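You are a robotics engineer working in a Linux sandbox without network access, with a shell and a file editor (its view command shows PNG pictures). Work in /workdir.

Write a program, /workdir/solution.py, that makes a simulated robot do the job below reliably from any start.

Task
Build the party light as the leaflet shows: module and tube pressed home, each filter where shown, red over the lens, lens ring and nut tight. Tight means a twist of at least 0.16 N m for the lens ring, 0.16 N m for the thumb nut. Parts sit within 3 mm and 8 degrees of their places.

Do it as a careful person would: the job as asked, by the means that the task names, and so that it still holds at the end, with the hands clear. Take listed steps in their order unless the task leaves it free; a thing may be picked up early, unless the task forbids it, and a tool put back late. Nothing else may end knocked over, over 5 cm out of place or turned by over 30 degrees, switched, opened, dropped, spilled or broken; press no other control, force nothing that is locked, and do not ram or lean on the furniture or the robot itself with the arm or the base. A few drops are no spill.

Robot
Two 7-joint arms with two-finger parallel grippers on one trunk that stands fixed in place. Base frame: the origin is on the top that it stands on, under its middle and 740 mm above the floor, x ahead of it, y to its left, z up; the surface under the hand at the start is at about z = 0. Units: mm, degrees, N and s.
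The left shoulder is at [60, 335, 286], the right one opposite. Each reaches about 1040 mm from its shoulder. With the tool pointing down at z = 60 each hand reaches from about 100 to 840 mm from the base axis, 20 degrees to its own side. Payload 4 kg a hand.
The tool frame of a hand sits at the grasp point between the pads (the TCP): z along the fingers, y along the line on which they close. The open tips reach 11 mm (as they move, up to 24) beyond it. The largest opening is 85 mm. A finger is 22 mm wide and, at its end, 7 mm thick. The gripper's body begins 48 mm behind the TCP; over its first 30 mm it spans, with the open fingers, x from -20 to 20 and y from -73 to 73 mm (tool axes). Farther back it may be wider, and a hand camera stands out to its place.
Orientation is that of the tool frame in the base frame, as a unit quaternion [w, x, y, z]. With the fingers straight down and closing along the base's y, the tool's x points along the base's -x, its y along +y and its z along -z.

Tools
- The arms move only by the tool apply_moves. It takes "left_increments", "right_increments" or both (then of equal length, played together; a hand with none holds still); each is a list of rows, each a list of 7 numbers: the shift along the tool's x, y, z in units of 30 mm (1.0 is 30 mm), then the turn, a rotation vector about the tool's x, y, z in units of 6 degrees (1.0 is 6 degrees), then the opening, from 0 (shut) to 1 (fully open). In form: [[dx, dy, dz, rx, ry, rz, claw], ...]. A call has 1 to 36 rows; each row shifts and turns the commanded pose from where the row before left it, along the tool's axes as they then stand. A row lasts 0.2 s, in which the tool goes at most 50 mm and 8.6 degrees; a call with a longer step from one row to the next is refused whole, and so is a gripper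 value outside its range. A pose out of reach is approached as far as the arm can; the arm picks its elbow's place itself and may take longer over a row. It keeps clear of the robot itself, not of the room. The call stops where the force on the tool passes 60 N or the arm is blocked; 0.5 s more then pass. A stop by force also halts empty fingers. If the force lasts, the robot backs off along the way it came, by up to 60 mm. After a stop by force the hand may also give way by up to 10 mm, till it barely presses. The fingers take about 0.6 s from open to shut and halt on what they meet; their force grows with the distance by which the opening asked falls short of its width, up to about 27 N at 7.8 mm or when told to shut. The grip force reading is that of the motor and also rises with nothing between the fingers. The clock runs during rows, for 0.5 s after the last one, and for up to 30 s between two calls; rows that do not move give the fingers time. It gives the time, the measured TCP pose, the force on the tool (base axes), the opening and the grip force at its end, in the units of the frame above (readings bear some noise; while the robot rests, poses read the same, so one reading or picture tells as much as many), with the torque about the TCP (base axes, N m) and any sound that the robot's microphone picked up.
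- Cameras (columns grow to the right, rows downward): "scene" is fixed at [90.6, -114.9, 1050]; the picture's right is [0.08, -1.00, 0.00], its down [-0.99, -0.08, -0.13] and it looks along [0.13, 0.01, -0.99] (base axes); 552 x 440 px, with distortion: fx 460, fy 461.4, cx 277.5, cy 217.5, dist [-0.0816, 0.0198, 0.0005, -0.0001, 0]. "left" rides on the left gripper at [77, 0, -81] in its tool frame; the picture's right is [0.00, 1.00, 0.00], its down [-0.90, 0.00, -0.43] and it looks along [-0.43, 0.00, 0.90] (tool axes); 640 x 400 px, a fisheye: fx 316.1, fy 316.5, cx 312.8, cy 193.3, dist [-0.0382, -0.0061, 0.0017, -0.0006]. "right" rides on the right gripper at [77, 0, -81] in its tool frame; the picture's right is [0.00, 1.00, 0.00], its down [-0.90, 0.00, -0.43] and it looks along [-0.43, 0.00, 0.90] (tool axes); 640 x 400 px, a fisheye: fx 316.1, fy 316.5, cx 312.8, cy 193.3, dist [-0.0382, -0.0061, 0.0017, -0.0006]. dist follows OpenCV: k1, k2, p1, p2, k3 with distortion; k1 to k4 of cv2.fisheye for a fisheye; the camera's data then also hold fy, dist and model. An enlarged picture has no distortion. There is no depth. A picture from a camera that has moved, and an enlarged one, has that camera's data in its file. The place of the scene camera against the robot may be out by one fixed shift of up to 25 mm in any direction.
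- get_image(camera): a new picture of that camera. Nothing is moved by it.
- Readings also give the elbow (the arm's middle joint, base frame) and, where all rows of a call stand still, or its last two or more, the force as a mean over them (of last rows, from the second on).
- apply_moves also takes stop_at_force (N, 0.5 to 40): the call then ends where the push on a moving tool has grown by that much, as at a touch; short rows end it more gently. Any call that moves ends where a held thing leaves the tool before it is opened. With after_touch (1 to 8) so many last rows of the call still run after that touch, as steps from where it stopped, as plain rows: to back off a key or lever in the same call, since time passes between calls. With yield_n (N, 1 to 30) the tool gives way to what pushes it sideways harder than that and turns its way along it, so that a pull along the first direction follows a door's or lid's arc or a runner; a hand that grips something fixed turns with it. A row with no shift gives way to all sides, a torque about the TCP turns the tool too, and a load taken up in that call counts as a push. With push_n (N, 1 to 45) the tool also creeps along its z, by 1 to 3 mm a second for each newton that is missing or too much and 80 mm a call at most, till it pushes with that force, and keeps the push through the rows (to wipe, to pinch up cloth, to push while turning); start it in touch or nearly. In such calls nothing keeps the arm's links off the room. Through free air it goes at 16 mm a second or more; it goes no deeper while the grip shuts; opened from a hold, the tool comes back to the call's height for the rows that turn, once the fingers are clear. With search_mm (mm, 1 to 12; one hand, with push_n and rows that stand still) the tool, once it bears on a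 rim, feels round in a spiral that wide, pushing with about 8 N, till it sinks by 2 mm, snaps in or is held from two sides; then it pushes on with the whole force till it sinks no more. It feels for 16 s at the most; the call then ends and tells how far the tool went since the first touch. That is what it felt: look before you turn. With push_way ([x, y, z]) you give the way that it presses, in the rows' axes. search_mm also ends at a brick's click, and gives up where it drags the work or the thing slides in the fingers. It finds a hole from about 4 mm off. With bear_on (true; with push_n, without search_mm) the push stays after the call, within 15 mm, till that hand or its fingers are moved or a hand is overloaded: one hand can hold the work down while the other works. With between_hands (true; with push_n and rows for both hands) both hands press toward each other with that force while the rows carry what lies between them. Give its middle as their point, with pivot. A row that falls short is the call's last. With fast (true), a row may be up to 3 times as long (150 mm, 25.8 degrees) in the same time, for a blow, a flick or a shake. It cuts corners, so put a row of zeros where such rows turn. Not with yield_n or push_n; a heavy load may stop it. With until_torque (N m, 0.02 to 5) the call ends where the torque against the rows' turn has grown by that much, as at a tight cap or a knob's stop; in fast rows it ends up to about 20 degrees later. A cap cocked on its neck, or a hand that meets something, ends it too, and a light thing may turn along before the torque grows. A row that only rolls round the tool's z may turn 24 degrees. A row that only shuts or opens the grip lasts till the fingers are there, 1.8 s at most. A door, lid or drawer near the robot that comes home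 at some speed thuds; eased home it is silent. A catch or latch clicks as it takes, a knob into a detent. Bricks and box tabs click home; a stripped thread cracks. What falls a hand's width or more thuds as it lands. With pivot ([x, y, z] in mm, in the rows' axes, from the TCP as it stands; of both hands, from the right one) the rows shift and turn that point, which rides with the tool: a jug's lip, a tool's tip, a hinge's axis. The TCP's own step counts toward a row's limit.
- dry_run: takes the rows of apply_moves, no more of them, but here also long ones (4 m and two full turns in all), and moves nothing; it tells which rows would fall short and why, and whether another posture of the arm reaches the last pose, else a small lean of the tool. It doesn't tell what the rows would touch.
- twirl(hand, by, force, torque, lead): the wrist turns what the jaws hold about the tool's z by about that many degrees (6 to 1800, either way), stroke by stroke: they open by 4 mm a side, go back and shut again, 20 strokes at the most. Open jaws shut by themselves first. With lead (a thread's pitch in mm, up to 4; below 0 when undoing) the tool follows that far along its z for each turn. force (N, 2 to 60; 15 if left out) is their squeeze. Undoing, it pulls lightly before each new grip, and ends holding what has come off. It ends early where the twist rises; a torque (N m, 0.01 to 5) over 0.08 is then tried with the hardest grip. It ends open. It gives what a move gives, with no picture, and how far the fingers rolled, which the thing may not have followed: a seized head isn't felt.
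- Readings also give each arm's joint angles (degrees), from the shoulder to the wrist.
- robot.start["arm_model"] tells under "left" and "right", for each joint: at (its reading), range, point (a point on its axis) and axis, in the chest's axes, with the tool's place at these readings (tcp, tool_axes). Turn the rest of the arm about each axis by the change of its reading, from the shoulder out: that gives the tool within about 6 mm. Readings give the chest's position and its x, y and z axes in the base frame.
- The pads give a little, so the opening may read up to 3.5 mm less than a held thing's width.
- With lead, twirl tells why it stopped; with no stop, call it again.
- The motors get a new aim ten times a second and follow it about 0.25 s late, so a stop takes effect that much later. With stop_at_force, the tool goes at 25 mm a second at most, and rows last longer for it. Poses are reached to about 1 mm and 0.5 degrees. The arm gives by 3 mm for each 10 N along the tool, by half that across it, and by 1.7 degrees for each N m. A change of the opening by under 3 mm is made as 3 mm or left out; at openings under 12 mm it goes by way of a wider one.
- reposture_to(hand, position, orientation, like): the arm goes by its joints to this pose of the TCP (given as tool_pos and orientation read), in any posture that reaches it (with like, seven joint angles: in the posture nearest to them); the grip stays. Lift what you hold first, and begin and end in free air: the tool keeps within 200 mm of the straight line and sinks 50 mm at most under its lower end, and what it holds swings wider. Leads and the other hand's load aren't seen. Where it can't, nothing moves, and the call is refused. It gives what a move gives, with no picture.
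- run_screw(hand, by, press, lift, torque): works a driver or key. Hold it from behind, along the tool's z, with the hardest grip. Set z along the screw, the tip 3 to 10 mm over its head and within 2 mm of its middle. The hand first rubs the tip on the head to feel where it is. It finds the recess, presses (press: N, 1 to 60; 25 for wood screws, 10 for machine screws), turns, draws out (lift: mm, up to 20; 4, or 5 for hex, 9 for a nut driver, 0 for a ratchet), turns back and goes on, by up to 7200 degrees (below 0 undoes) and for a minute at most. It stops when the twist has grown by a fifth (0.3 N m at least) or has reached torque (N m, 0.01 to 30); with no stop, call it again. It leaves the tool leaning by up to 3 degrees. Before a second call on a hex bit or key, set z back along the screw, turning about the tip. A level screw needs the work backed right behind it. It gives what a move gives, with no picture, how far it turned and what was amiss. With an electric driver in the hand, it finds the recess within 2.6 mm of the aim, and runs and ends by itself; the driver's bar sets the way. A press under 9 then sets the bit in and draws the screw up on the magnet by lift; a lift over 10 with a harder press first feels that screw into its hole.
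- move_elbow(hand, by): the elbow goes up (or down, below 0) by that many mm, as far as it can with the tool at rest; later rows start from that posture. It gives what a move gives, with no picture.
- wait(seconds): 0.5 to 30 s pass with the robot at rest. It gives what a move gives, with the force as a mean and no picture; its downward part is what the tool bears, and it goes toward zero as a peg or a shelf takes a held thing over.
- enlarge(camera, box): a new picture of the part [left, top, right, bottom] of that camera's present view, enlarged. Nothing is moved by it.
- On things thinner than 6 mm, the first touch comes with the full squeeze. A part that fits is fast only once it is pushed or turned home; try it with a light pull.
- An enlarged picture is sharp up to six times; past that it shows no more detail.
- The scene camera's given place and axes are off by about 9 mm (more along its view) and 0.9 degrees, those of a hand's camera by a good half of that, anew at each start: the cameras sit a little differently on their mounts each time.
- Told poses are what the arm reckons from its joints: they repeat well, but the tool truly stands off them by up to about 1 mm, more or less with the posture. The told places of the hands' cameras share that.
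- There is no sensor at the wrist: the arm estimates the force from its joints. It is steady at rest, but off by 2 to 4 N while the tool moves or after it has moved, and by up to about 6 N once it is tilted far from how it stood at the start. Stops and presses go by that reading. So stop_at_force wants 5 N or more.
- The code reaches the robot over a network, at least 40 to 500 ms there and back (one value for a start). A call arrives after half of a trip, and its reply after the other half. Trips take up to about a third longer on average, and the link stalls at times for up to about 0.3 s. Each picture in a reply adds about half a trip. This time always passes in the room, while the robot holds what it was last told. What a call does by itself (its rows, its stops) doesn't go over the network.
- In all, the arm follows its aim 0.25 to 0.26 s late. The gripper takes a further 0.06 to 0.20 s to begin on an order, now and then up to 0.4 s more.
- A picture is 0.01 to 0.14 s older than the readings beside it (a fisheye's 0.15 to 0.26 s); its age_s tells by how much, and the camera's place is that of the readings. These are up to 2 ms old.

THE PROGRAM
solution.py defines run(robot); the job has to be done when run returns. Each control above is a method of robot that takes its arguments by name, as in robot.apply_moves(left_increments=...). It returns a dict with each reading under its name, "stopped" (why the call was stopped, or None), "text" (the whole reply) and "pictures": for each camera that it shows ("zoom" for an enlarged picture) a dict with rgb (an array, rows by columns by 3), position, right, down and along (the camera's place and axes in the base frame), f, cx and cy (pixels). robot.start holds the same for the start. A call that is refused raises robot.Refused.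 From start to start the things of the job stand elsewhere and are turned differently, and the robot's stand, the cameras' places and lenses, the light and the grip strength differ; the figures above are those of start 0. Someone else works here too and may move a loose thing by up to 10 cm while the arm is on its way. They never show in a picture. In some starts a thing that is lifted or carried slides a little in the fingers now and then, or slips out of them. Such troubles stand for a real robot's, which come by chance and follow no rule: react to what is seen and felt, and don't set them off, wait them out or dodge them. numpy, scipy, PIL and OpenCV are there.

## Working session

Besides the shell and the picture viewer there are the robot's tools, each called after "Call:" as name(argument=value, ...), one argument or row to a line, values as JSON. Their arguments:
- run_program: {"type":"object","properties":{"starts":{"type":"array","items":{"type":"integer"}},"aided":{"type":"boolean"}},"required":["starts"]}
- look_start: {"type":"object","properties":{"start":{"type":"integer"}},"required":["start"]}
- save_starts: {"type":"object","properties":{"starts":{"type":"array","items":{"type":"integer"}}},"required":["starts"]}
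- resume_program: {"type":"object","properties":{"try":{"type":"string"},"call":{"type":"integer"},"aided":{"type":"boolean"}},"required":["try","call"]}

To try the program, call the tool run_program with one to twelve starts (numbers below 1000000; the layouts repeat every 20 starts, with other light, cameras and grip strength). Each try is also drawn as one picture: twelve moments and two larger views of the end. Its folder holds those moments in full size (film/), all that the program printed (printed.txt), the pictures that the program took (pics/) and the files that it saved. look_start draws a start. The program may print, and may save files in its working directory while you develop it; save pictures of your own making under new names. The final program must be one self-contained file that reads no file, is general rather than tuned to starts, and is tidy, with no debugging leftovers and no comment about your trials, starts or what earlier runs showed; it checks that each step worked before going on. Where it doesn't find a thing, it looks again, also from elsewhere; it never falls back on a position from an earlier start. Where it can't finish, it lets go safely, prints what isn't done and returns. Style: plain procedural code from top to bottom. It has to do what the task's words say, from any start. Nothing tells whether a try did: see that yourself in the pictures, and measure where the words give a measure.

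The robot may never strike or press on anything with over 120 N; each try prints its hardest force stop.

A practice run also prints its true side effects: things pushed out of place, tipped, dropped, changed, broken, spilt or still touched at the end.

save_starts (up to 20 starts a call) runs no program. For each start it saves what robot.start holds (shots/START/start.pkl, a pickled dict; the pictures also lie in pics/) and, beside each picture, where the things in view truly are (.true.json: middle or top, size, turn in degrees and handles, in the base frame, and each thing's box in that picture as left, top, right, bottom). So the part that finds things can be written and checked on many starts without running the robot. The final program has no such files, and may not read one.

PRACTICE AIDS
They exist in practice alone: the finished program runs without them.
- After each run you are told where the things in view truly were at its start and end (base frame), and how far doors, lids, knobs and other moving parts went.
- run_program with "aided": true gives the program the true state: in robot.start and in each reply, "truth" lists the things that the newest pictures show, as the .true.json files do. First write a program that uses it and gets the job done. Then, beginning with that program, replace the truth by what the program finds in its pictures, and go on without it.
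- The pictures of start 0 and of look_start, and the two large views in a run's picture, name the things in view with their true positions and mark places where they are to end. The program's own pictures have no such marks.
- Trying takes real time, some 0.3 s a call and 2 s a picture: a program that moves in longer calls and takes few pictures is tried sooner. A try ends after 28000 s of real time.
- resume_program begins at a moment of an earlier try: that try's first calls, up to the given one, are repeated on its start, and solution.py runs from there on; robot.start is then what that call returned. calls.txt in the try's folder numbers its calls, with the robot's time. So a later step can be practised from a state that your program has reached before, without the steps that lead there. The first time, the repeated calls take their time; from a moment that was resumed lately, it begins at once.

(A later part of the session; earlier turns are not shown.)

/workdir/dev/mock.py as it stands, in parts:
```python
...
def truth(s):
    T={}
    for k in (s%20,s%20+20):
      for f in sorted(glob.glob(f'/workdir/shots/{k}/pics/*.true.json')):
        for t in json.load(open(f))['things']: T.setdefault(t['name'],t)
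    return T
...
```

```bash
cd /workdir && cat src/b_move.py src/c_see.py
```

```text
# ---------------------------------------------------------------- room and routes

def obstacles(skip):
    stand = [(0, 0, 62, 0, 110), (-80, 0, 110, 32, 0, 450)]
    stand += [(*shoulder(hand)[:2], 55, 0, 345) for hand in SIDE]
    found = [((stand, []), np.eye(4))]
    for pose in state.leaflets:
        found.append((([(70, 0, 70, 222, 0, 315)], []), pose @ frame(turn=(0, 30, 0))))
        found.append((([(705, 0, 500, 2000, -100, 2000)], []), pose))
    return found + [((SHAPES[name][0], []), pose) for name, pose in state.things.items() if name not in skip]


def clearance(hand, joints, width, skip=(), load=()):
    """The least gap, for each posture, between the arm with its load and all that is known to be about."""
    middles, radii, weights = arm_balls(hand, joints, width, load)
    gaps = [middles[..., 2]] + [gap_to(shape, pose, middles) for shape, pose in obstacles(skip)]
    gaps += [np.maximum(on_map(spread, middles), middles[..., 2] - top) for spread, top in state.clutter]
    idle = np.array([state.read[OTHER[hand] + "_joint angles"]])
    chain = arm_chain(OTHER[hand], idle)[0][0]
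    spine = np.concatenate([np.linspace(a, b, 6) for a, b in zip(chain, chain[1:])])
    gaps.append((length(middles[:, :, None] - spine) - np.repeat([65, 65, 95], 6)).min(-1))
    return ((np.min(gaps, axis=0) - radii) * weights).min(-1)


def between(a, b, step=45, turn=8):
    count = int(np.ceil(max(length(b[:3] - a[:3]) / step, length(b[3:] - a[3:]) / turn, 1)))
    return list(np.linspace(a, b, count + 1)[1:])


def crossing_height(hand, goal):
    """The lowest height at which the arm can swing over to a pose, or None."""
    start, width = state.aim[hand], state.opening[hand] or state.read[hand + "_width"]
    load = carried(state.held.pose, rim_points(state.held.name)) if state.held else ()
    floor = max(start[2], goal[2])
    for height in [floor] + [z for z in range(100, 461, 40) if z > floor]:
        ends = posture(hand, np.array([raised(pose, height - pose[2]) for pose in (start, goal)]))
        if ends[:, 3].min() > 15 and clearance(hand, np.linspace(*ends, 40), width, load=load).min() > 20:
            return height
    return None


def rim_points(name):
    return np.concatenate([circle(r, 12) + z * UP for _, _, r, *ends in SHAPES[name][0] for z in ends])


# ---------------------------------------------------------------- moving

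def note(reply):
    state.read.update({key: value for key, value in reply.items() if key != "pictures"})
    state.heard += " ".join(line for line in reply["text"].splitlines() if line.startswith("heard"))
    return reply


def measured_frame(hand):
    w, x, y, z = state.read[hand + "_orientation"]
    pose = frame(state.read[hand + "_tool_pos"])
    pose[:3, :3] = Rotation.from_quat([x, y, z, w]).as_matrix()
    return pose


def measured(hand):
    pose = measured_frame(hand)
    yaw = heading(pose[:3, 1]) + 90
    return np.r_[pose[:3, 3], yaw, np.degrees(np.arctan2(pose[2, 0], -pose[2, 2]))]


def play(hand, path, rest=0, **options):
    """Runs through the poses, one a row. Tells whether a touch that was asked for ended it."""
    frames = [tool_frame(pose) for pose in [state.aim[hand], *path]]
    steps = [np.linalg.inv(a) @ b for a, b in zip(frames, frames[1:])] + [np.eye(4)] * rest
    rows = [[*step[:3, 3] / 30, *Rotation.from_matrix(step[:3, :3]).as_rotvec(degrees=True) / 6,
             state.opening[hand] / 85] for step in steps]
    if len(path):
        state.aim[hand] = np.array(path[-1])
    for first in range(0, len(rows), 36):
        part = np.array(rows[first:first + 36]).tolist()
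        reply = note(state.robot.apply_moves(**{hand + "_increments": part}, **options))
        if "as much as was asked" in (reply["stopped"] or ""):
            state.aim[hand][2] = measured(hand)[2]
            return True
        if reply["stopped"] or "out of reach" in reply["text"]:
            state.aim[hand] = measured(hand)
            raise Trouble(f"the {hand} arm stopped: {reply['stopped'] or 'out of reach'}")
    return False


def go(hand, goal, rest=0, step=45, **options):
    return play(hand, between(state.aim[hand], goal, step), rest, **options)


def swing(hand, goal):
    """Goes to a pose by the joints, which also puts the elbow up."""
    start, end = np.array(state.read[hand + "_joint angles"]), posture(hand, goal)
    legs = int(max(abs(end - start)[[0, 4, 5]]) // 80) + 1
    for joints in np.linspace(start, end, legs + 1)[1:]:
        places, axes = arm_chain(hand, joints[None])
        x, y, z, w = Rotation.from_matrix(axes[0]).as_quat().tolist()
        try:
            reply = note(state.robot.reposture_to(hand=hand, position=places[0, 3].tolist(),
                                                  orientation=[w, x, y, z], like=joints.tolist()))
        except state.robot.Refused as error:
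            reply = {"stopped": str(error)}
        if reply["stopped"]:
            state.aim[hand] = measured(hand)
            raise Trouble(f"the {hand} arm stopped: {reply['stopped']}")
    state.aim[hand] = np.array(goal)


def travel(hand, goal, rest=2):
    """Straight up, over, and straight down."""
    height = crossing_height(hand, goal)
    if height is None:
        raise Trouble(f"no clear way for the {hand} arm")
    if height > state.aim[hand][2] + 1:
        go(hand, raised(state.aim[hand], height - state.aim[hand][2]))
    swing(hand, raised(goal, height - goal[2]))
    go(hand, goal, rest)


def set_opening(hand, width):
    state.opening[hand] = width
    play(hand, [], rest=1)
    return state.read[hand + "_width"]


def parking_place(hand):
    """A pose out of the way, on the arm's own side."""
    options = []
    for radius in (300, 380):
        for angle in range(0, 141, 10):
            yaw = SIDE[hand] * angle
            place = carried(frame(shoulder(hand), (0, 0, yaw)), np.array([radius, 0, 0]))
            options.append([*place[:2], HIGH, yaw, 0, abs(angle - 90) + radius / 20])
    options = np.array(options)
    free = clearance(hand, posture(hand, options[:, :5]), 85) > 45
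    if not free.any():
        raise Trouble(f"no place to park the {hand} arm")
    return min(options[free], key=lambda option: option[-1])[:5]


def park(hand):
    place = parking_place(hand)
    if length(place[:3] - state.aim[hand][:3]) > 5:
        travel(hand, place, rest=0)


# ---------------------------------------------------------------- pictures

def project(view, points):
    x, y, z = np.moveaxis(local(view.camera, points), -1, 0)
    if view.dist is None:
        scale = 1 / np.maximum(z, 1e-3)
    else:
        off_axis = np.hypot(x, y) + 1e-9
        angle = np.minimum(np.arctan2(off_axis, z), 1.4)
        scale = angle * np.polyval([*view.dist[::-1], 1], angle ** 2) / off_axis
    return np.stack([x * scale, y * scale], -1) * view.focus + view.middle


def as_view(hand, picture):
    """A picture together with its lens and the camera's place."""
    tool = measured_frame(hand)
    return SimpleNamespace(
        hand=hand, tool=tool, camera=tool @ state.mount[hand], width=state.read[hand + "_width"],
        image=picture["rgb"].astype(np.float32), dist=picture.get("dist"),
        focus=np.array([picture["f"], picture.get("fy", picture["f"])]),
        middle=np.array([picture["cx"], picture["cy"]]))


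def wide_view(hand):
    return as_view(hand, state.robot.get_image(camera=hand)["pictures"][hand])


def close_view(hand, points):
    """An enlarged picture of the part of the view that holds these points."""
    pixels = project(as_view(hand, state.robot.start["pictures"][hand]), points)
    low, high = (np.clip(corner, 30, (610, 370)) for corner in (pixels.min(0), pixels.max(0)))
    middle, half = (low + high) / 2, max(high - low) / 2 + 30
    box = np.clip([*middle - half, *middle + half], 0, (640, 400, 640, 400)).astype(int)
    return as_view(hand, state.robot.enlarge(camera=hand, box=box.tolist())["pictures"]["zoom"])


def in_picture(view, pixels, margin=0):
    return ((pixels >= margin) & (pixels <= np.array(view.image.shape[1::-1]) - 1 - margin)).all(-1)


def sample(image, pixels):
    pixels = pixels.astype(np.float32)
    return cv2.remap(image, pixels[..., 0], pixels[..., 1], cv2.INTER_LINEAR)


def pixels_per_mm(view, point):
    return view.focus[0] / length(point - view.camera[:3, 3])


# ---------------------------------------------------------------- fitting edges

def outline(shape, eye):
    """Points on the edges and flanks of a shape as seen from the eye, and the way each edge runs."""
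    points, ways, lines = [], [], []
    for x, y, *half, foot, top in shape[0] + shape[1]:
        middle = np.array([x, y, 0.0])
        if len(half) == 1:
            rim = circle(half[0], int(np.clip(4 * half[0], 12, 100)))
            points += [middle + rim + z * UP for z in {foot, top}]
            ways += [np.cross(UP, rim) / half[0]] * len({foot, top})
            spread = np.arccos(min(1, half[0] / length((eye - middle)[:2])))
            angles = np.radians(heading(eye - middle)) + np.array([spread, -spread])
            corners = middle + half[0] * np.c_[np.cos(angles), np.sin(angles), [0, 0]]
        else:
            corners = middle + np.array([(1, 1, 0), (-1, 1, 0), (-1, -1, 0), (1, -1, 0)]) * [*half, 0]
            lines += [(corners[i - 1] + z * UP, corners[i] + z * UP) for i in range(4) for z in (foot, top)]
        if top > foot + 1:
            lines += [(corner + foot * UP, corner + top * UP) for corner in corners]
    for a, b in lines:
        count = int(np.clip(length(b - a) / 1.5, 2, 30))
        points.append(np.linspace(a, b, count + 2)[1:-1])
        ways.append(np.tile((b - a) / length(b - a), (count, 1)))
    return np.concatenate(points), np.concatenate(ways)


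def visible_edges(view, shape, pose, blockers):
    eye = view.camera[:3, 3]
    points, ways = outline(shape, local(pose, eye))
    places = carried(pose, points)
    keep = (places[:, 2] > 0.8) & (gap_to(shape, pose, places) < 0.4) & in_picture(view, project(view, places), 6)
    points, ways, places = points[keep], ways[keep], places[keep]
    rays = (eye - places) / length(eye - places)[:, None]
    steps = np.minimum(np.linspace(0.7, 13, 70) ** 2, length(eye - places)[:, None] - 30)
    along = places[:, None] + rays[:, None] * steps[..., None]
    keep = np.all([gap_to(*body, along).min(1) > -0.1 for body in [(shape, pose), *blockers]], axis=0)
    return points[keep], ways[keep]


def edge_normals(view, pose, points, ways):
    pixels = project(view, carried(pose, points))
    run = project(view, carried(pose, points + 0.1 * ways)) - pixels
    return pixels, run[:, ::-1] * (1, -1) / (length(run)[:, None] + 1e-9)


def best_shift(view, pixels, normals, scale, reach):
    """The shift in the picture, within reach mm, that lays the edges on the most contrast."""
    shrink = min(1, 1.6 / scale)
    image = cv2.GaussianBlur(cv2.resize(view.image, None, fx=shrink, fy=shrink, interpolation=cv2.INTER_AREA),
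                             (0, 0), 0.8)
    slopes = np.stack(np.gradient(np.log(image + 20), axis=(1, 0)), -1)
    span = np.arange(-int(reach * scale * shrink), int(reach * scale * shrink) + 1)
    shifts = np.stack(np.meshgrid(span, span), -1).reshape(-1, 2)
    every = len(pixels) // 200 + 1
    spots = np.round((pixels[::every] + 0.5) * shrink - 0.5).astype(int) + shifts[:, None]
    spots = np.clip(spots, 0, np.array(image.shape[1::-1]) - 1)
    contrast = length(np.einsum("spcd,pd->spc", slopes[spots[..., 1], spots[..., 0]], normals[::every]))
    return shifts[np.argmax((contrast / (contrast + 0.06)).mean(1))] / shrink


def edge_offsets(image, pixels, normals, reach):
    """For each point, how far along its normal the picture's edge lies, and how strong that is."""
    steps = np.arange(-int(reach) - 3, int(reach) + 4)
    profile = sample(image, pixels[:, None] + normals[:, None] * steps[:, None])
    slope = length(profile[:, 2:] - profile[:, :-2])
    before, here, after = slope[:, :-2], slope[:, 1:-1], slope[:, 2:]
    strength = here / (profile[:, 2:-2].mean(-1) + 20) * (here > before) * (here >= after)
    best = np.argmax(strength / (strength + 0.15) * np.exp(-(steps[2:-2] / (reach + 0.5)) ** 2), 1)
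    before, here, after, strength = (a[np.arange(len(best)), best] for a in (before, here, after, strength))
    return steps[2:-2][best] + np.clip((after - before) / (4 * here - 2 * before - 2 * after + 1e-6), -1, 1), strength


def fit(view, shape, pose, freedom, reach, blockers=(), axes=None):
    """Moves a shape until its edges lie on those of the picture.

    freedom holds the likely size of the three shifts and three turns, along the given axes;
    zero keeps one fixed. Gives the pose and the share of the visible edges that were found.
    """
    axes = np.eye(3) if axes is None else axes
    freedom = np.array(freedom, float)
    scale = pixels_per_mm(view, pose[:3, 3])
    image = cv2.GaussianBlur(view.image, (0, 0), 1.0)

    def moved(change):
        result = frame(turn=axes @ (change * freedom)[3:]) @ pose
        result[:3, 3] = pose[:3, 3] + axes @ (change * freedom)[:3]
        return result

    change = np.zeros(6)
    for turn, slack in enumerate([None, 2.5, 2, 1.5, 1, 1, 0.6, 0.6, 0.4, 0.4, 0.4]):
        if turn in (0, 1, 5):
            points, ways = visible_edges(view, shape, moved(change), blockers)
            if len(points) < 15:
                return pose, 0
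        pixels, normals = edge_normals(view, moved(change), points, ways)
        if slack is None:
            offsets, weights = normals @ best_shift(view, pixels, normals, scale, reach), 1 / scale
        else:
            slack = max(slack * scale, 1.5)
            offsets, strength = edge_offsets(image, pixels, normals, slack)
            weights = strength / (strength + 0.1) / (1 + (2 * offsets / slack) ** 2) / slack
        slopes = np.stack([np.sum((project(view, carried(moved(change + 1e-3 * unit), points)) - pixels)
                                  * normals, 1) * 1e3 * weights for unit in np.eye(6)], 1)
        change += np.linalg.solve(slopes.T @ slopes + np.eye(6), slopes.T @ (offsets * weights) - change)
    return moved(change), np.mean((abs(offsets) < slack) & (strength > 0.05))
```

```bash
cd /workdir && cat dev/vz.py dev/bundle.py dev/mock.py dev/e3.py
```

```text
import sys,pickle,glob,os,time
for f in sorted(glob.glob('/workdir/src/[a-y]_*.py')):exec(compile(open(f).read(),f,'exec'))
np.set_printoptions(precision=2,suppress=True,linewidth=200)
NOM=frame((77,0,-81),(0,-25.5,0))@frame(turn=(0,0,90))
def load(f,mount=None):
    p=pickle.load(open(f,'rb'))
    v=SimpleNamespace(hand=p['hand'],tool=p['tool'],camera=p['tool']@(NOM if mount is None else mount),width=p['width'],image=p['rgb'].astype(np.float32),dist=p.get('dist'),focus=np.array([p['f'],p.get('fy',p['f'])]),middle=np.array([p['cx'],p['cy']]),raw=p,file=f)
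    return v
def draw(v,shape,pose,blockers=(),im=None,text=''):
    if im is None:im=v.image[...,::-1].astype(np.uint8).copy()
    P,W=visible_edges(v,shape,pose,blockers)
    if len(P):
        px,n=edge_normals(v,pose,P,W);sl=max(1.5,.4*pixels_per_mm(v,pose[:3,3]))
        o,s=edge_offsets(cv2.GaussianBlur(v.image,(0,0),1),px,n,sl)
        for p,a,b in zip(px,o,s):cv2.circle(im,tuple((p*16).astype(int).tolist()),18,(0,255,0) if abs(a)<sl and b>.05 else (255,0,255),-1,cv2.LINE_AA,4)
    cv2.putText(im,text,(4,im.shape[0]-8),0,.7,(255,255,0),2)
    return im
def sheet(ims,cols,size,out='/workdir/pics/a.png'):
    ims=[cv2.resize(i,(size,size*i.shape[0]//i.shape[1]),interpolation=cv2.INTER_AREA) for i in ims];H=max(i.shape[0] for i in ims)
    M=np.zeros((H*((len(ims)+cols-1)//cols),size*cols,3),np.uint8)
    for k,i in enumerate(ims):M[k//cols*H:k//cols*H+i.shape[0],k%cols*size:(k%cols+1)*size]=i
    cv2.imwrite(out,M)
LONG=dict(housing='party light housing',wheel='filter wheel',tube='lens tube',ring='lens ring',nut='thumb nut',module='led module',red='red filter',green='green filter',blue='blue filter',yellow='yellow filter')
def true_pose(T,n):
    t=T[LONG[n]];P=frame((*t['centre'][:2],0),(0,0,t['yaw']))
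    if n=='housing':P=P@frame((-38,0,0))
    if n=='module':P=P@frame((0,0,11.5),(0,90,0))@frame((0,0,-14))
    return P
exec(open('/workdir/dev/vz.py').read())
D0=dict(hl=79.3,hw=59.4,hx=38,hz=40,sr=16.5,sz=51,sb=7,br=13,bz=46,shr=7,shz=97,sq=4,sqz=112,thr=3,thz=132,scx=71,scy=51,scr=2.5,
 wr=72,wz=6,hr=12,hbz=24,wh=13.5,wq=4.4,tr=20,tz=34,tn=18,tt=42,tb=15.5,rr=21.9,rz=16,rl=15,rd=14,fr=15.9,fz=17,fi=12,fd=15,fb=6,nr=13.9,nz=16,nb=3.5,mp=7,mpz=9,mr=11.7,mz=27,g1=20.2,gw=1.2,gr=20.25,tc=.8,tc2=.8,px=11,go=0,si=1.3,th=6.5,to=0,pl=37.5,gb=6)
FIX={'hz':.05,'tt':.05,'rz':.05,'fz':.1,'nz':.05,'hbz':.05,'thz':.2,'mz':.01}
def shapes(d,w=85):
    d=SimpleNamespace(**d)
    F=([(0,0,13,0,d.fb),(0,0,d.fr,d.fb,d.fz)],[(0,0,d.fi,d.fd,d.fz)])
    return dict(fingers=([(0,j*(w/2+d.go+(a+b)/2),d.px,(b-a)/2,tips(w)+d.to-d.pl,tips(w)+d.to) for j in(1,-1) for a,b in((0,d.si),(d.si,d.th))],[]),housing=([(d.hx,0,d.hl,d.hw,0,d.hz),(0,0,d.sr,d.hz,d.sz),(50,0,d.br,d.hz,d.bz),(50,0,d.shr,d.bz,d.shz),(50,0,d.sq,d.sq,d.shz,d.sqz),(50,0,d.thr,d.sqz,d.thz)]+[(d.hx+i*d.scx,j*d.scy,d.scr,d.hz,d.hz) for i in(1,-1) for j in(1,-1)],[(0,0,d.sb,41,d.sz)]),
     module=([(0,0,d.mp,0,d.mpz),(0,0,d.mr,d.mpz,d.mz)],[]),tube=([(0,0,d.tr,0,d.tz-d.tc),(0,0,d.tn,d.tz,d.tt-d.tc2),(0,0,d.tn-d.tc2,d.tt,d.tt)]+[(0,0,d.gr,d.g1+4*i,d.g1+4*i+d.gw) for i in range(3)],[(0,0,d.tb,0,d.tt)]),ring=([(0,0,d.rr,0,d.rz)],[(0,0,d.rl,d.rd,d.rz)]),
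     wheel=([(0,0,d.wr,0,d.wz),(0,0,d.hr,d.wz,d.hbz)],[(x,y,d.wh,0,d.wz) for x,y in SPOKES]+[(0,0,d.wq,d.wq,0,d.hbz)]),green=F,yellow=F,nut=([(0,0,d.nr,0,d.nz)],[(0,0,d.nb,0,d.nz)]))
V=[load(f) for f in sorted(glob.glob('runs/024_start[26]/v*.pkl')) if f[:-4].split('_')[-1] in [*SHAPES,'fingers']];V=[v for v in V if v.width>20]
keys=[];sig=[]
def add(k,s):
    if (k,0) not in keys:keys.extend((k,i) for i in range(len(s)));sig.extend(s)
    i=keys.index((k,0));return list(range(i,i+len(s)))
di=add('dims',[FIX.get(k,1) for k in D0]);P0={}
for v in V:
    run=v.file.split('/')[1];n=v.n=v.raw['tag']
    v.i=add((run,v.hand),[4]*3+[.5]*3)+add(v.file,[.4]*3+[.06]*3)+add((run,n),[3,3,.05,.01,.01,3 if n in('housing','wheel','module') else .01])
    v.blur=cv2.GaussianBlur(v.image,(0,0),1);v.block=[(fingers(85),v.tool)]
    if n=='fingers':v.block=[];P0[run,n]=v.tool
    if (run,n) not in P0:
        P=true_pose(v.raw['truth'],n)
        if n=='module':
            c=v.raw['truth']['led module']['centre']
            Q=max((fit(v,SHAPES[n],frame((*c[:2],11.5),(0,0,a))@frame(turn=(0,90,0))@frame((0,0,-14)),(5,5,0,0,0,10),10) for a in range(0,360,20)),key=lambda r:r[1])[0]
            P=Q.copy();P[:3,3]=np.r_[c[:2],11.5]-14*Q[:3,2]
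        P0[run,n]=P
    v.P=P0[run,n]
sig=np.array(sig,float);x=np.zeros(len(sig))
def geo(v,x):
    a=x[v.i];v.camera=v.tool@frame(a[6:9],a[9:12])@NOM@frame(a[:3],a[3:6]);P=frame(turn=a[15:18])@v.P;P[:3,3]=v.P[:3,3]+a[12:15]
    if v.n=='fingers':P=v.tool@frame(a[6:9],a[9:12])
    return shapes({k:D0[k]+.013+x[i] for k,i in zip(D0,di)},v.width)[v.n],P
for it,sl in enumerate([None,None,2,1.5,1,1,.7,.7,.5,.5,.4,.4,.4]):
    A=np.diag(1/sig**2);b=-x/sig**2;Q=[]
    for v in V:
        S,P=geo(v,x);eye=local(P,v.camera[:3,3]);allp=outline(S,eye)[0];pts,ways=visible_edges(v,S,P,v.block)
        idx=[np.argmin(abs(allp-p).sum(1)) for p in pts];px,n=edge_normals(v,P,pts,ways);sc=pixels_per_mm(v,P[:3,3])
        if sl is None and v.n=='fingers':continue
        if sl is None:o=n@best_shift(v,px,n,sc,12);w=np.ones(len(o))/sc/3
        else:
            s=max(1.5,sl*sc);o,st=edge_offsets(v.blur,px,n,s);w=st/(st+.1)/(1+(2*o/s)**2)/s;Q.append(np.mean((abs(o)<s)&(st>.05)))
        I=v.i+(di if it>3 else []);J=[]
        for i in I:
            y=x.copy();y[i]+=1e-4;S2,P2=geo(v,y)
            p2=outline(S2,eye)[0] if i in di and S2!=S else allp
            J.append(((project(v,carried(P2,p2[idx]))-px)*n).sum(1)*1e4*w if len(p2)==len(allp) else 0*w)
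        J=np.array(J).T;A[np.ix_(I,I)]+=J.T@J;b[I]+=J.T@(o*w)
    x+=np.linalg.solve(A,b)
print(np.round(Q,2))
print({k:float(round(D0[k]+x[i],2)) for k,i in zip(D0,di)})
print([(v.width,v.file[9:]) for v in V if v.n=='fingers'][:4]);M={}
for v in V:
    k=(v.file.split('/')[1],v.hand)
    if k not in M:M[k]=NOM@frame(x[v.i[:3]],x[v.i[3:6]]);print(k,x[v.i[:6]],np.sqrt(np.diag(np.linalg.inv(A)))[v.i[:6]])
print('view noise',np.std([x[v.i[6:12]] for v in V],0))
print({k:x[keys.index((k,0)):][:2].round(1).tolist() for k in P0})
pickle.dump(M,open('dev/mounts.pkl','wb'))
ims={}
for v in V:S,P=geo(v,x);ims[v.file]=draw(v,S,P,v.block)
pickle.dump(ims,open('/tmp/ims.pkl','wb'))
pickle.dump({v.file:(v.camera,geo(v,x)[1]) for v in V},open('dev/poses.pkl','wb'))
import pickle,json,glob,numpy as np
from scipy.spatial.transform import Rotation as Rot
def truth(s):
    T={}
    for k in (s%20,s%20+20):
      for f in sorted(glob.glob(f'/workdir/shots/{k}/pics/*.true.json')):
        for t in json.load(open(f))['things']: T.setdefault(t['name'],t)
    return T
class Mock:
    class Refused(Exception):pass
    def __init__(s,n):
        s.start=pickle.load(open(f'/workdir/shots/{n}/start.pkl','rb'));s.start['truth']=list(truth(n).values());s.r=dict(s.start);s.rows=0
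    def get(s,h):
        q=s.r[h+'_orientation'];return np.array(s.r[h+'_tool_pos'],float),Rot.from_quat([*q[1:],q[0]])
    def put(s,h,p,R):
        q=R.as_quat();s.r[h+'_orientation']=[q[3],*q[:3]];s.r[h+'_tool_pos']=list(p)
    def apply_moves(s,**k):
        for h in('left','right'):
            rows=k.get(h+'_increments',[]);assert len(rows)<=36
            for row in rows:
                assert np.linalg.norm(row[:3])*30<=50 and (np.linalg.norm(row[3:6])*6<=8.6 or np.linalg.norm(row[:5])<1e-6),row
                p,R=s.get(h);s.put(h,p+R.apply(row[:3])*30,R*Rot.from_rotvec(np.array(row[3:6])*6,degrees=True));s.r[h+'_width']=row[6]*85;s.rows+=1
        return dict(s.r)
    def reposture_to(s,hand,position,orientation,like):
        s.r[hand+'_tool_pos']=position;s.r[hand+'_orientation']=orientation;s.r[hand+'_joint angles']=like;return dict(s.r)
    def get_image(s,camera):return dict(s.r)
    def enlarge(s,camera,box):return dict(pictures=dict(zoom=s.r['pictures'][camera]))

import pickle
def on_map(a,b): pass
def init(robot):
    state.robot=robot;state.read={};state.heard='';note(robot.start)
    state.aim={h:measured(h) for h in SIDE};state.opening={h:85 for h in SIDE};state.held=None
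    state.things={};state.clutter=[];state.leaflets=[]
MOUNT=frame((77,0,-81));MOUNT[:3,:3]=np.array([[0,1,0],[-.9025,0,-.4307],[-.4307,0,.9025]]).T
def px(h,P):
    x,y,z=local(measured_frame(h)@MOUNT,np.array(P,float));r=np.hypot(x,y)+1e-9;t=np.arctan2(r,z);s=316.1*t*(1-.0382*t*t)/r
    return 312.8+s*x,193.3+s*y,316.1/np.hypot(r,z)
N=[0]
def shot(h,tag,P=None,rad=0):
    if P is None:z=note(state.robot.get_image(camera=h))['pictures'][h]
    else:
        u,v,k=px(h,P);w=max(k*rad,30)
        z=state.robot.enlarge(camera=h,box=[int(max(0,u-w)),int(max(0,v-w)),int(min(640,u+w)),int(min(400,v+w))])['pictures']['zoom']
    N[0]+=1;print(tag,(measured(h)-state.aim[h]).round(1)%360 if 0 else wrapped(measured(h)-state.aim[h]).round(1),(state.read[h+'_joint angles']-posture(h,state.aim[h])).round())
    pickle.dump(dict(z,tool=measured_frame(h),hand=h,width=state.read[h+'_width'],tag=tag,truth=T),open(f'v{N[0]:03d}_{tag}.pkl','wb'))
def over(P,yaw,pitch,dist):
    R=tool_axes(np.array([0,0,0,yaw,pitch],float))
    return np.r_[np.array(P)-R@[-.4307,0,.9025]*dist-R@[77,0,-81],yaw,pitch]
T={}
def run(robot):
    init(robot)
    T.update({t['name']:t for t in robot.start['truth']})
    L=T['leaflet'];state.leaflets=[frame((*L['centre'][:2],0),(0,0,L['yaw']+90))@frame((-97,0,0))]
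    H=T['party light housing'];state.things['housing']=frame((*H['centre'][:2],0),(0,0,H['yaw']))@frame((-38,0,0))
    state.things['tube']=frame((*T['lens tube']['centre'][:2],0))
    for h in SIDE:
        go(h,raised(state.aim[h],max(0,HIGH-state.aim[h][2])))
    for h in SIDE:swing(h,parking_place(h));print(state.aim[h],measured(h))
    for h in SIDE:
        s=SIDE[h]
        for k,(x,y) in enumerate([(300,280*s),(300,-30*s)]):
            yaw=heading(np.array([x,y])-shoulder(h)[:2])
            travel(h,over([x,y,0],yaw,25,440));shot(h,'raw');print(state.aim[h].round(),state.read[h+'_joint angles'],posture(h,state.aim[h]).round())
            for w in ([85,40,0,85] if k==0 else [85]):
                set_opening(h,w);play(h,[],2);shot(h,'fingers',carried(measured_frame(h),np.array([11,0,0.])),60)
        az=heading(np.array(H['centre'][:2])-shoulder(h)[:2])
        for dy,p,d in [(0,25,330),(-110,0,300),(110,0,300),(0,-15,280)]:
            try:travel(h,over([*H['centre'][:2],40],az+dy,p,d));shot(h,'housing',[*H['centre'][:2],50],115)
            except Trouble as e:print(e)
        for n,tag in [('filter wheel','wheel'),('lens tube','tube'),('lens ring','ring'),('thumb nut','nut'),('led module','module'),('green filter','green'),('yellow filter','yellow')]:
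            C=np.array(T[n]['centre']);az=heading(C[:2]-shoulder(h)[:2])
            if (C[1]>0)!=(h=='left'):continue
            for dy,p,d in [(0,25,220),(-100,0,180),(100,-25,170)]:
                try:
                    G=over(C,az+dy,p,d+(50 if tag=='wheel' else 0))
                    if clearance(h,posture(h,G[None]),85)[0]<20 or joint_room(posture(h,G))<0:continue
                    travel(h,G);shot(h,tag,C,90 if tag=='wheel' else 32)
                except Trouble as e:print(tag,e)
        try:
            travel(h,np.array([230,120.*s,200,30*s,-25]));shot(h,'trunk')
        except Trouble as e:print(e)
        park(h)
```

View /workdir/start0/pics/000_scene.png

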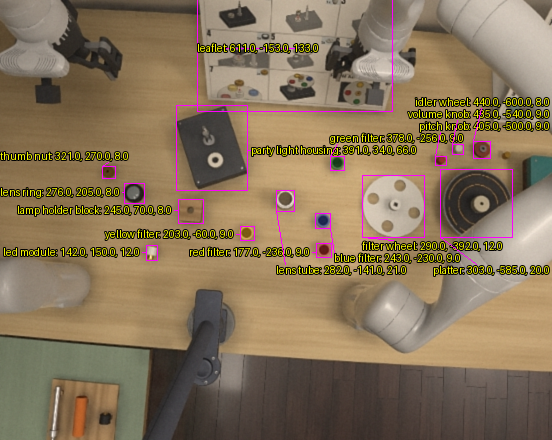

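```bash
cd /workdir && ls runs runs/024_start2 runs/024_start2/pics | head -150; cat dev/t1.py dev/t2.py dev/ortho.py dev/cstat.py; python3 - <<'E'
exec(open('dev/mock.py').read())
for k,v in truth(0).items():print(v)
E
```

```text
runs:
002_start14
003_start7
004_start2
005_start2
006_start2
007_start7
008_start7
009_start7
010_start7
011_start7
012_start7
013_start7
014_start7
015_start7
016_start7
017_start7
018_start7
019_start7
020_start7
022_start2
022_start6
023_start2
023_start6
024_start2
024_start6

runs/024_start2:
calls.txt
film
film.png
pics
printed.txt
solution.py
v001_raw.pkl
v002_fingers.pkl
v003_fingers.pkl
v004_fingers.pkl
v005_fingers.pkl
v006_raw.pkl
v007_fingers.pkl
v008_housing.pkl
v009_housing.pkl
v010_housing.pkl
v011_housing.pkl
v012_ring.pkl
v013_ring.pkl
v014_module.pkl
v015_module.pkl
v016_green.pkl
v017_green.pkl
v018_trunk.pkl
v019_raw.pkl
v020_fingers.pkl
v021_fingers.pkl
v022_fingers.pkl
v023_fingers.pkl
v024_raw.pkl
v025_fingers.pkl
v026_housing.pkl
v027_housing.pkl
v028_housing.pkl
v029_housing.pkl
v030_wheel.pkl
v031_wheel.pkl
v032_wheel.pkl
v033_tube.pkl
v034_tube.pkl
v035_nut.pkl
v036_trunk.pkl

runs/024_start2/pics:
000_left.json
000_left.png
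000_right.json
000_right.png
000_scene.json
000_scene.png
012_left.json
012_left.png
015_zoom.json
015_zoom.png
019_zoom.json
019_zoom.png
022_zoom.json
022_zoom.png
026_zoom.json
026_zoom.png
029_left.json
029_left.png
033_zoom.json
033_zoom.png
036_zoom.json
036_zoom.png
040_zoom.json
040_zoom.png
044_zoom.json
044_zoom.png
048_zoom.json
048_zoom.png
052_zoom.json
052_zoom.png
056_zoom.json
056_zoom.png
061_zoom.json
061_zoom.png
065_zoom.json
065_zoom.png
070_zoom.json
070_zoom.png
074_zoom.json
074_zoom.png
078_left.json
078_left.png
089_right.json
089_right.png
092_zoom.json
092_zoom.png
095_zoom.json
095_zoom.png
098_zoom.json
098_zoom.png
102_zoom.json
102_zoom.png
105_right.json
105_right.png
108_zoom.json
108_zoom.png
112_zoom.json
112_zoom.png
116_zoom.json
116_zoom.png
120_zoom.json
120_zoom.png
123_zoom.json
123_zoom.png
127_zoom.json
127_zoom.png
130_zoom.json
130_zoom.png
134_zoom.json
134_zoom.png
137_zoom.json
137_zoom.png
141_zoom.json
141_zoom.png
145_zoom.json
145_zoom.png
150_right.json
150_right.png
exec(open('/workdir/dev/vz.py').read())
ims=[]
for f in sorted(glob.glob('runs/024_start2/v*.pkl')):
    v=load(f);n=v.raw['tag']
    if n not in SHAPES:continue
    p=v.raw;d=np.linalg.inv(v.camera)@np.r_[np.c_[p['right'],p['down'],p['along'],p['position']],[[0,0,0,1]]]
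    P=true_pose(p['truth'],n);t=time.time()
    Q,q=fit(v,SHAPES[n],P,(5,5,3 if n in('housing','wheel') else 0,0,0,5 if n in('housing','wheel','module') else 0),12,[(fingers(85),v.tool)])
    print(n,v.hand,(Q-P)[:3,3],round(q,2),round(time.time()-t,2),d[:3,3],Rotation.from_matrix(d[:3,:3]).as_rotvec(degrees=True))
    ims.append(draw(v,SHAPES[n],Q,[(fingers(85),v.tool)],text=f'{n} {q:.2f}'))
sheet(ims,5,320)
exec(open('/workdir/dev/vz.py').read())
M=pickle.load(open('dev/mounts.pkl','rb'));PS=pickle.load(open('dev/poses.pkl','rb'))
for f in PS:
    if 'tube' not in f:continue
    v=load(f);v.camera,P=PS[f];e=local(P,v.camera[:3,3]);d=np.r_[e[:2]/length(e[:2]),0]
    z=np.arange(0,34,.1);g=sample(cv2.GaussianBlur(v.image,(0,0),1),project(v,carried(P,(20*d+z[:,None]*UP)[None])))[0].mean(1)
    dark=g<(np.median(g)+g.min())/2;print(f,z[1:][dark[1:]!=dark[:-1]])
def pads(w,px=11,go=0,th=6.5,to=0,L=37.5):
    return [(0,j*(w/2+go+th/2),px,th/2,tips(w)+to-L,tips(w)+to) for j in(1,-1)],[]
ims=[]
for f in ['runs/024_start2/v007_fingers.pkl','runs/024_start2/v003_fingers.pkl','runs/024_start6/v002_fingers.pkl']:
    v=load(f);v=load(f,M[f.split('/')[1],v.hand]);print(v.width)
    k=4;v.image=np.clip(255*(cv2.resize(v.image,None,fx=k,fy=k,interpolation=cv2.INTER_CUBIC).clip(0)/200)**.6,0,255);v.focus=v.focus*k;v.middle=(v.middle+.5)*k-.5
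    im=draw(v,pads(v.width),v.tool)
    for j in(-1,1):
        c=project(v,carried(v.tool,np.array([5,j*(v.width/2+3),tips(v.width)-24]))).astype(int);ims.append(im[c[1]-450:c[1]+450,max(0,c[0]-350):max(0,c[0]-350)+700])
sheet([ims[i] for i in(0,2,4,1,3,5)],3,520)
import pickle,sys
exec(open('dev/lib0.py').read())
def ortho(c,z=0,x=(-150,900),y=(-950,800),s=2.5):
    X,Y=np.meshgrid(np.arange(x[1],x[0],-s),np.arange(y[1],y[0],-s),indexing='ij')
    uv=project(c,np.c_[X.ravel(),Y.ravel(),0*X.ravel()+z]).reshape(*X.shape,2).astype(np.float32)
    im=cv2.remap(c['rgb'],uv[...,0],uv[...,1],1)[...,::-1].copy()
    for gx in range(-100,900,100):cv2.putText(im,str(gx),(0,int((x[1]-gx)/s)),0,.35,(0,255,255));im[int((x[1]-gx)/s),::6]=(0,255,255)
    for gy in range(-900,800,200):cv2.putText(im,str(gy),(int((y[1]-gy)/s),10),0,.35,(0,255,255));im[::6,int((y[1]-gy)/s)]=(0,255,255)
    return im
ims=[]
for s,h in((7,'left'),(12,'left'),(16,'left'),(3,'right')):
    st=pickle.load(open(f'shots/{s}/start.pkl','rb'));ims.append(ortho(st['pictures'][h]))
cv2.imwrite('pics/a.png',np.vstack([np.hstack(ims[:2]),np.hstack(ims[2:])]))
import pickle,json,numpy as np,cv2,sys
exec(open('dev/lib0.py').read())
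S={}
regs={'red filter':[(0,10,15),(12.5,15,17)],'green filter':[(0,10,15),(12.5,15,17)],'blue filter':[(0,10,15),(12.5,15,17)],'yellow filter':[(0,10,15),(12.5,15,17)],
'thumb nut':[(5,12,16)],'lens ring':[(0,12,15),(16.5,20.5,16)],'lens tube':[(0,12,42),(15.5,18,42)],'led module':[(0,4,18)],'filter wheel':[(20,33,6)],'lamp holder block':[(12,20,16)],'party light housing':[(45,55,40)]}
for s in range(40):
    st=pickle.load(open(f'shots/{s}/start.pkl','rb'))
    for cam in('left','right'):
        c=st['pictures'][cam];im=c['rgb'].astype(np.float32)+4
        L=np.log(cv2.GaussianBlur(im,(0,0),0.6));F=np.dstack([L[...,0]-L[...,1],L[...,2]-L[...,1],L.mean(2)])
        tab=(F[...,0]-F[...,1]>0.3)&(F[...,2]>np.log(50));m=np.median(F[tab],axis=0)
        S.setdefault('table',[]).append(m)
        S.setdefault('table px',[]).extend(F[tab][::500]-m)
        for t in json.load(open(f'shots/{s}/pics/000_{cam}.true.json'))['things']:
            b=t.get('box',[0]*4)
            if t['name'] not in regs or b[1]<3 or b[0]<40 or b[2]>600 or b[3]>220:continue
            C=np.array(t['centre']);d=np.array([b[0]+b[2],b[1]+b[3]])/2-0.5-project(c,C)[0]
            if t['size'][0]>100:d*=0
            for k,(r0,r1,z) in enumerate(regs[t['name']]):
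                a=np.random.rand(100)*6.283;r=np.random.uniform(r0,r1,100)
                uv=(project(c,np.c_[C[0]+r*np.cos(a),C[1]+r*np.sin(a),0*a+z])+d).round().astype(int).clip(0,[639,399])
                S.setdefault(t['name']+str(k),[]).append(np.median(F[uv[:,1],uv[:,0]],axis=0)-m)
for k in sorted(S):
    a=np.array(S[k]);print(f'{k:22s}{len(a):5d}',*[np.percentile(a[:,i],[0,5,50,95,100]) for i in range(3)])
import matplotlib;matplotlib.use('Agg');import matplotlib.pyplot as plt
fig,ax=plt.subplots(1,2,figsize=(16,8))
for k in sorted(S):
    if k=='table':continue
    a=np.array(S[k]);ax[0].scatter(a[:,0],a[:,1],s=8 if k!='table px' else 1,label=k,marker='o' if k[-1]=='0' else 'x');ax[1].scatter(a[:,1],a[:,2],s=8 if k!='table px' else 1,marker='o' if k[-1]=='0' else 'x')
ax[0].legend(fontsize=7);plt.tight_layout();plt.savefig('pics/a.png',dpi=85)
{'name': 'party light housing', 'centre': [391.0, 34.0, 66.0], 'size': [160.0, 120.0, 132.0], 'yaw': 23.0, 'tilt': 0, 'foot_top_z': [0.0, 132.0], 'box': [118, 18, 259, 169]}
{'name': 'filter wheel', 'centre': [290.0, -392.0, 12.0], 'size': [144.0, 144.0, 24.0], 'yaw': -15.0, 'tilt': 0, 'foot_top_z': [0.0, 24.0], 'handles': [[290.0, -392.0, 16.0]], 'box': [-9, 25, 51, 122]}
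{'name': 'red filter', 'centre': [177.0, -236.0, 9.0], 'size': [32.0, 32.0, 17.0], 'yaw': 15.0, 'tilt': 0, 'foot_top_z': [0.0, 17.0], 'box': [43, -16, 72, 17]}
{'name': 'green filter', 'centre': [378.0, -256.0, 9.0], 'size': [32.0, 32.0, 17.0], 'yaw': 138.0, 'tilt': 0, 'foot_top_z': [0.0, 17.0], 'box': [46, 99, 64, 122]}
{'name': 'blue filter', 'centre': [243.0, -230.0, 9.0], 'size': [32.0, 32.0, 17.0], 'yaw': -136.0, 'tilt': 0, 'foot_top_z': [0.0, 17.0], 'box': [46, 19, 71, 48]}
{'name': 'yellow filter', 'centre': [203.0, -60.0, 9.0], 'size': [32.0, 32.0, 17.0], 'yaw': 16.0, 'tilt': 0, 'foot_top_z': [0.0, 17.0], 'box': [117, -32, 148, -2]}
{'name': 'led module', 'centre': [142.0, 150.0, 12.0], 'size': [23.0, 23.0, 28.0], 'yaw': 93.0, 'tilt': 90, 'foot_top_z': [0.0, 23.0], 'box': [264, -90, 284, -68]}
{'name': 'lens tube', 'centre': [282.0, -141.0, 21.0], 'size': [40.0, 40.0, 42.0], 'yaw': -79.0, 'tilt': 0, 'foot_top_z': [0.0, 42.0], 'box': [68, 22, 110, 64]}
{'name': 'lens ring', 'centre': [276.0, 205.0, 8.0], 'size': [44.0, 44.0, 16.0], 'yaw': 2.0, 'tilt': 0, 'foot_top_z': [0.0, 16.0], 'box': [298, -11, 334, 22]}
{'name': 'thumb nut', 'centre': [321.0, 270.0, 8.0], 'size': [28.0, 28.0, 16.0], 'yaw': -73.0, 'tilt': 0, 'foot_top_z': [0.0, 16.0], 'box': [354, 28, 379, 51]}
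{'name': 'leaflet', 'centre': [611.0, -153.0, 133.0], 'size': [420.0, 193.0, 265.0], 'yaw': -90.0, 'tilt': 0, 'foot_top_z': [0.0, 265.0], 'box': [-15, 174, 244, 395]}
{'name': 'pitch knob', 'centre': [405.0, -500.0, 9.0], 'size': [19.0, 19.0, 18.0], 'yaw': -90.0, 'tilt': 0, 'foot_top_z': [0.0, 18.0], 'box': [-4, 132, 6, 144]}
{'name': 'volume knob', 'centre': [435.0, -540.0, 9.0], 'size': [19.0, 19.0, 18.0], 'yaw': -90.0, 'tilt': 0, 'foot_top_z': [0.0, 18.0], 'box': [-7, 146, 1, 157]}
{'name': 'lamp holder block', 'centre': [245.0, 70.0, 8.0], 'size': [50.0, 50.0, 16.0], 'yaw': -90.0, 'tilt': 0, 'foot_top_z': [0.0, 16.0], 'box': [187, -30, 238, 13]}
{'name': 'idler wheel', 'centre': [440.0, -600.0, 8.0], 'size': [39.0, 39.0, 15.0], 'yaw': -90.0, 'tilt': 0, 'foot_top_z': [0.0, 15.0], 'box': [-16, 146, -6, 164]}
{'name': 'platter', 'centre': [303.0, -585.0, 20.0], 'size': [165.0, 165.0, 40.0], 'yaw': -90.0, 'tilt': 0, 'foot_top_z': [0.0, 40.0], 'handles': [[303.0, -585.0, 32.0]], 'box': [-22, 61, 9, 138]}
```

```bash
cd /workdir && ls -la pics; cat dev/leaf.py dev/pk.py dev/mont.py; S=1 python3 dev/mont.py pics/a.png 2 runs/024_start2/pics/012_left.png runs/024_start2/pics/029_left.png runs/024_start2/pics/089_right.png runs/024_start2/pics/105_right.png runs/024_start2/pics/000_left.png runs/024_start2/pics/000_right.png
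```

```text
total 9868
drwxr-xr-x 2 agent agent    4096 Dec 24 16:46 .
drwxr-xr-x 8 agent agent    4096 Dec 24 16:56 ..
-rw-r--r-- 1 agent agent 1148397 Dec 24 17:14 a.png
-rw-r--r-- 1 agent agent 1909679 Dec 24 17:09 b.png
-rw-r--r-- 1 agent agent 3502853 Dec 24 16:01 m0.png
-rw-r--r-- 1 agent agent 3525327 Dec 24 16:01 m1.png
import sys,pickle,numpy as np,cv2,json
exec(open('dev/lib0.py').read())
out=[]
for i in range(20):
    s=pickle.load(open(f'shots/{i}/start.pkl','rb'))
    d={}
    for c in ['left','right','scene']:
        for t in json.load(open(f'shots/{i}/pics/000_{c}.true.json'))['things']: d[t['name']]=t
    L=d['leaflet'];a=np.radians(L['yaw']);ex=np.array([np.cos(a),np.sin(a),0]);ey=np.array([-np.sin(a),np.cos(a),0])
    o=np.array([*L['centre'][:2],0])-96.5*ey; up=ey*np.cos(1.05)+np.array([0,0,np.sin(1.05)])
    U,V=np.meshgrid(np.arange(30,240,1.2),np.arange(130,-40,-1.2))
    P=o+U.reshape(-1,1)*ex+V.reshape(-1,1)*up
    for c in('scene','right'):
        z=s['pictures'][c];uv=project(z,P).reshape(*U.shape,2).astype('f4')
        im=cv2.remap(z['rgb'][...,::-1].copy(),uv[...,0],uv[...,1],cv2.INTER_CUBIC);cv2.putText(im,str(i),(0,12),0,.5,(255,0,255));out.append(im)
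cv2.imwrite('pics/a.png',np.vstack([np.hstack(out[r*8:r*8+8]) for r in range(5)]))
import sys,pickle,cv2,os
os.makedirs('/tmp/pk',exist_ok=True)
for f in sys.argv[1:]:
    o='/tmp/pk/'+f.split('/')[-2][-2:]+os.path.basename(f)[:-4]+'.png';cv2.imwrite(o,pickle.load(open(f,'rb'))['rgb'][...,::-1]);print(o)
import sys,cv2,numpy as np,os
out,cols=sys.argv[1],int(sys.argv[2]); sc=float(os.environ.get('S',1))
ims=[]
for f in sys.argv[3:]:
    im=cv2.imread(f)
    if sc!=1: im=cv2.resize(im,None,fx=sc,fy=sc,interpolation=cv2.INTER_AREA if sc<1 else cv2.INTER_CUBIC)
    cv2.putText(im,os.path.basename(f)[:-4] if not os.environ.get('L') else f[5:-4],(4,14),0,0.45,(255,0,255),1); ims.append(im)
H=max(i.shape[0] for i in ims);W=max(i.shape[1] for i in ims)
rows=(len(ims)+cols-1)//cols
M=np.zeros((rows*H,cols*W,3),np.uint8)
for k,i in enumerate(ims): M[k//cols*H:k//cols*H+i.shape[0],k%cols*W:k%cols*W+i.shape[1]]=i
cv2.imwrite(out,M)
```

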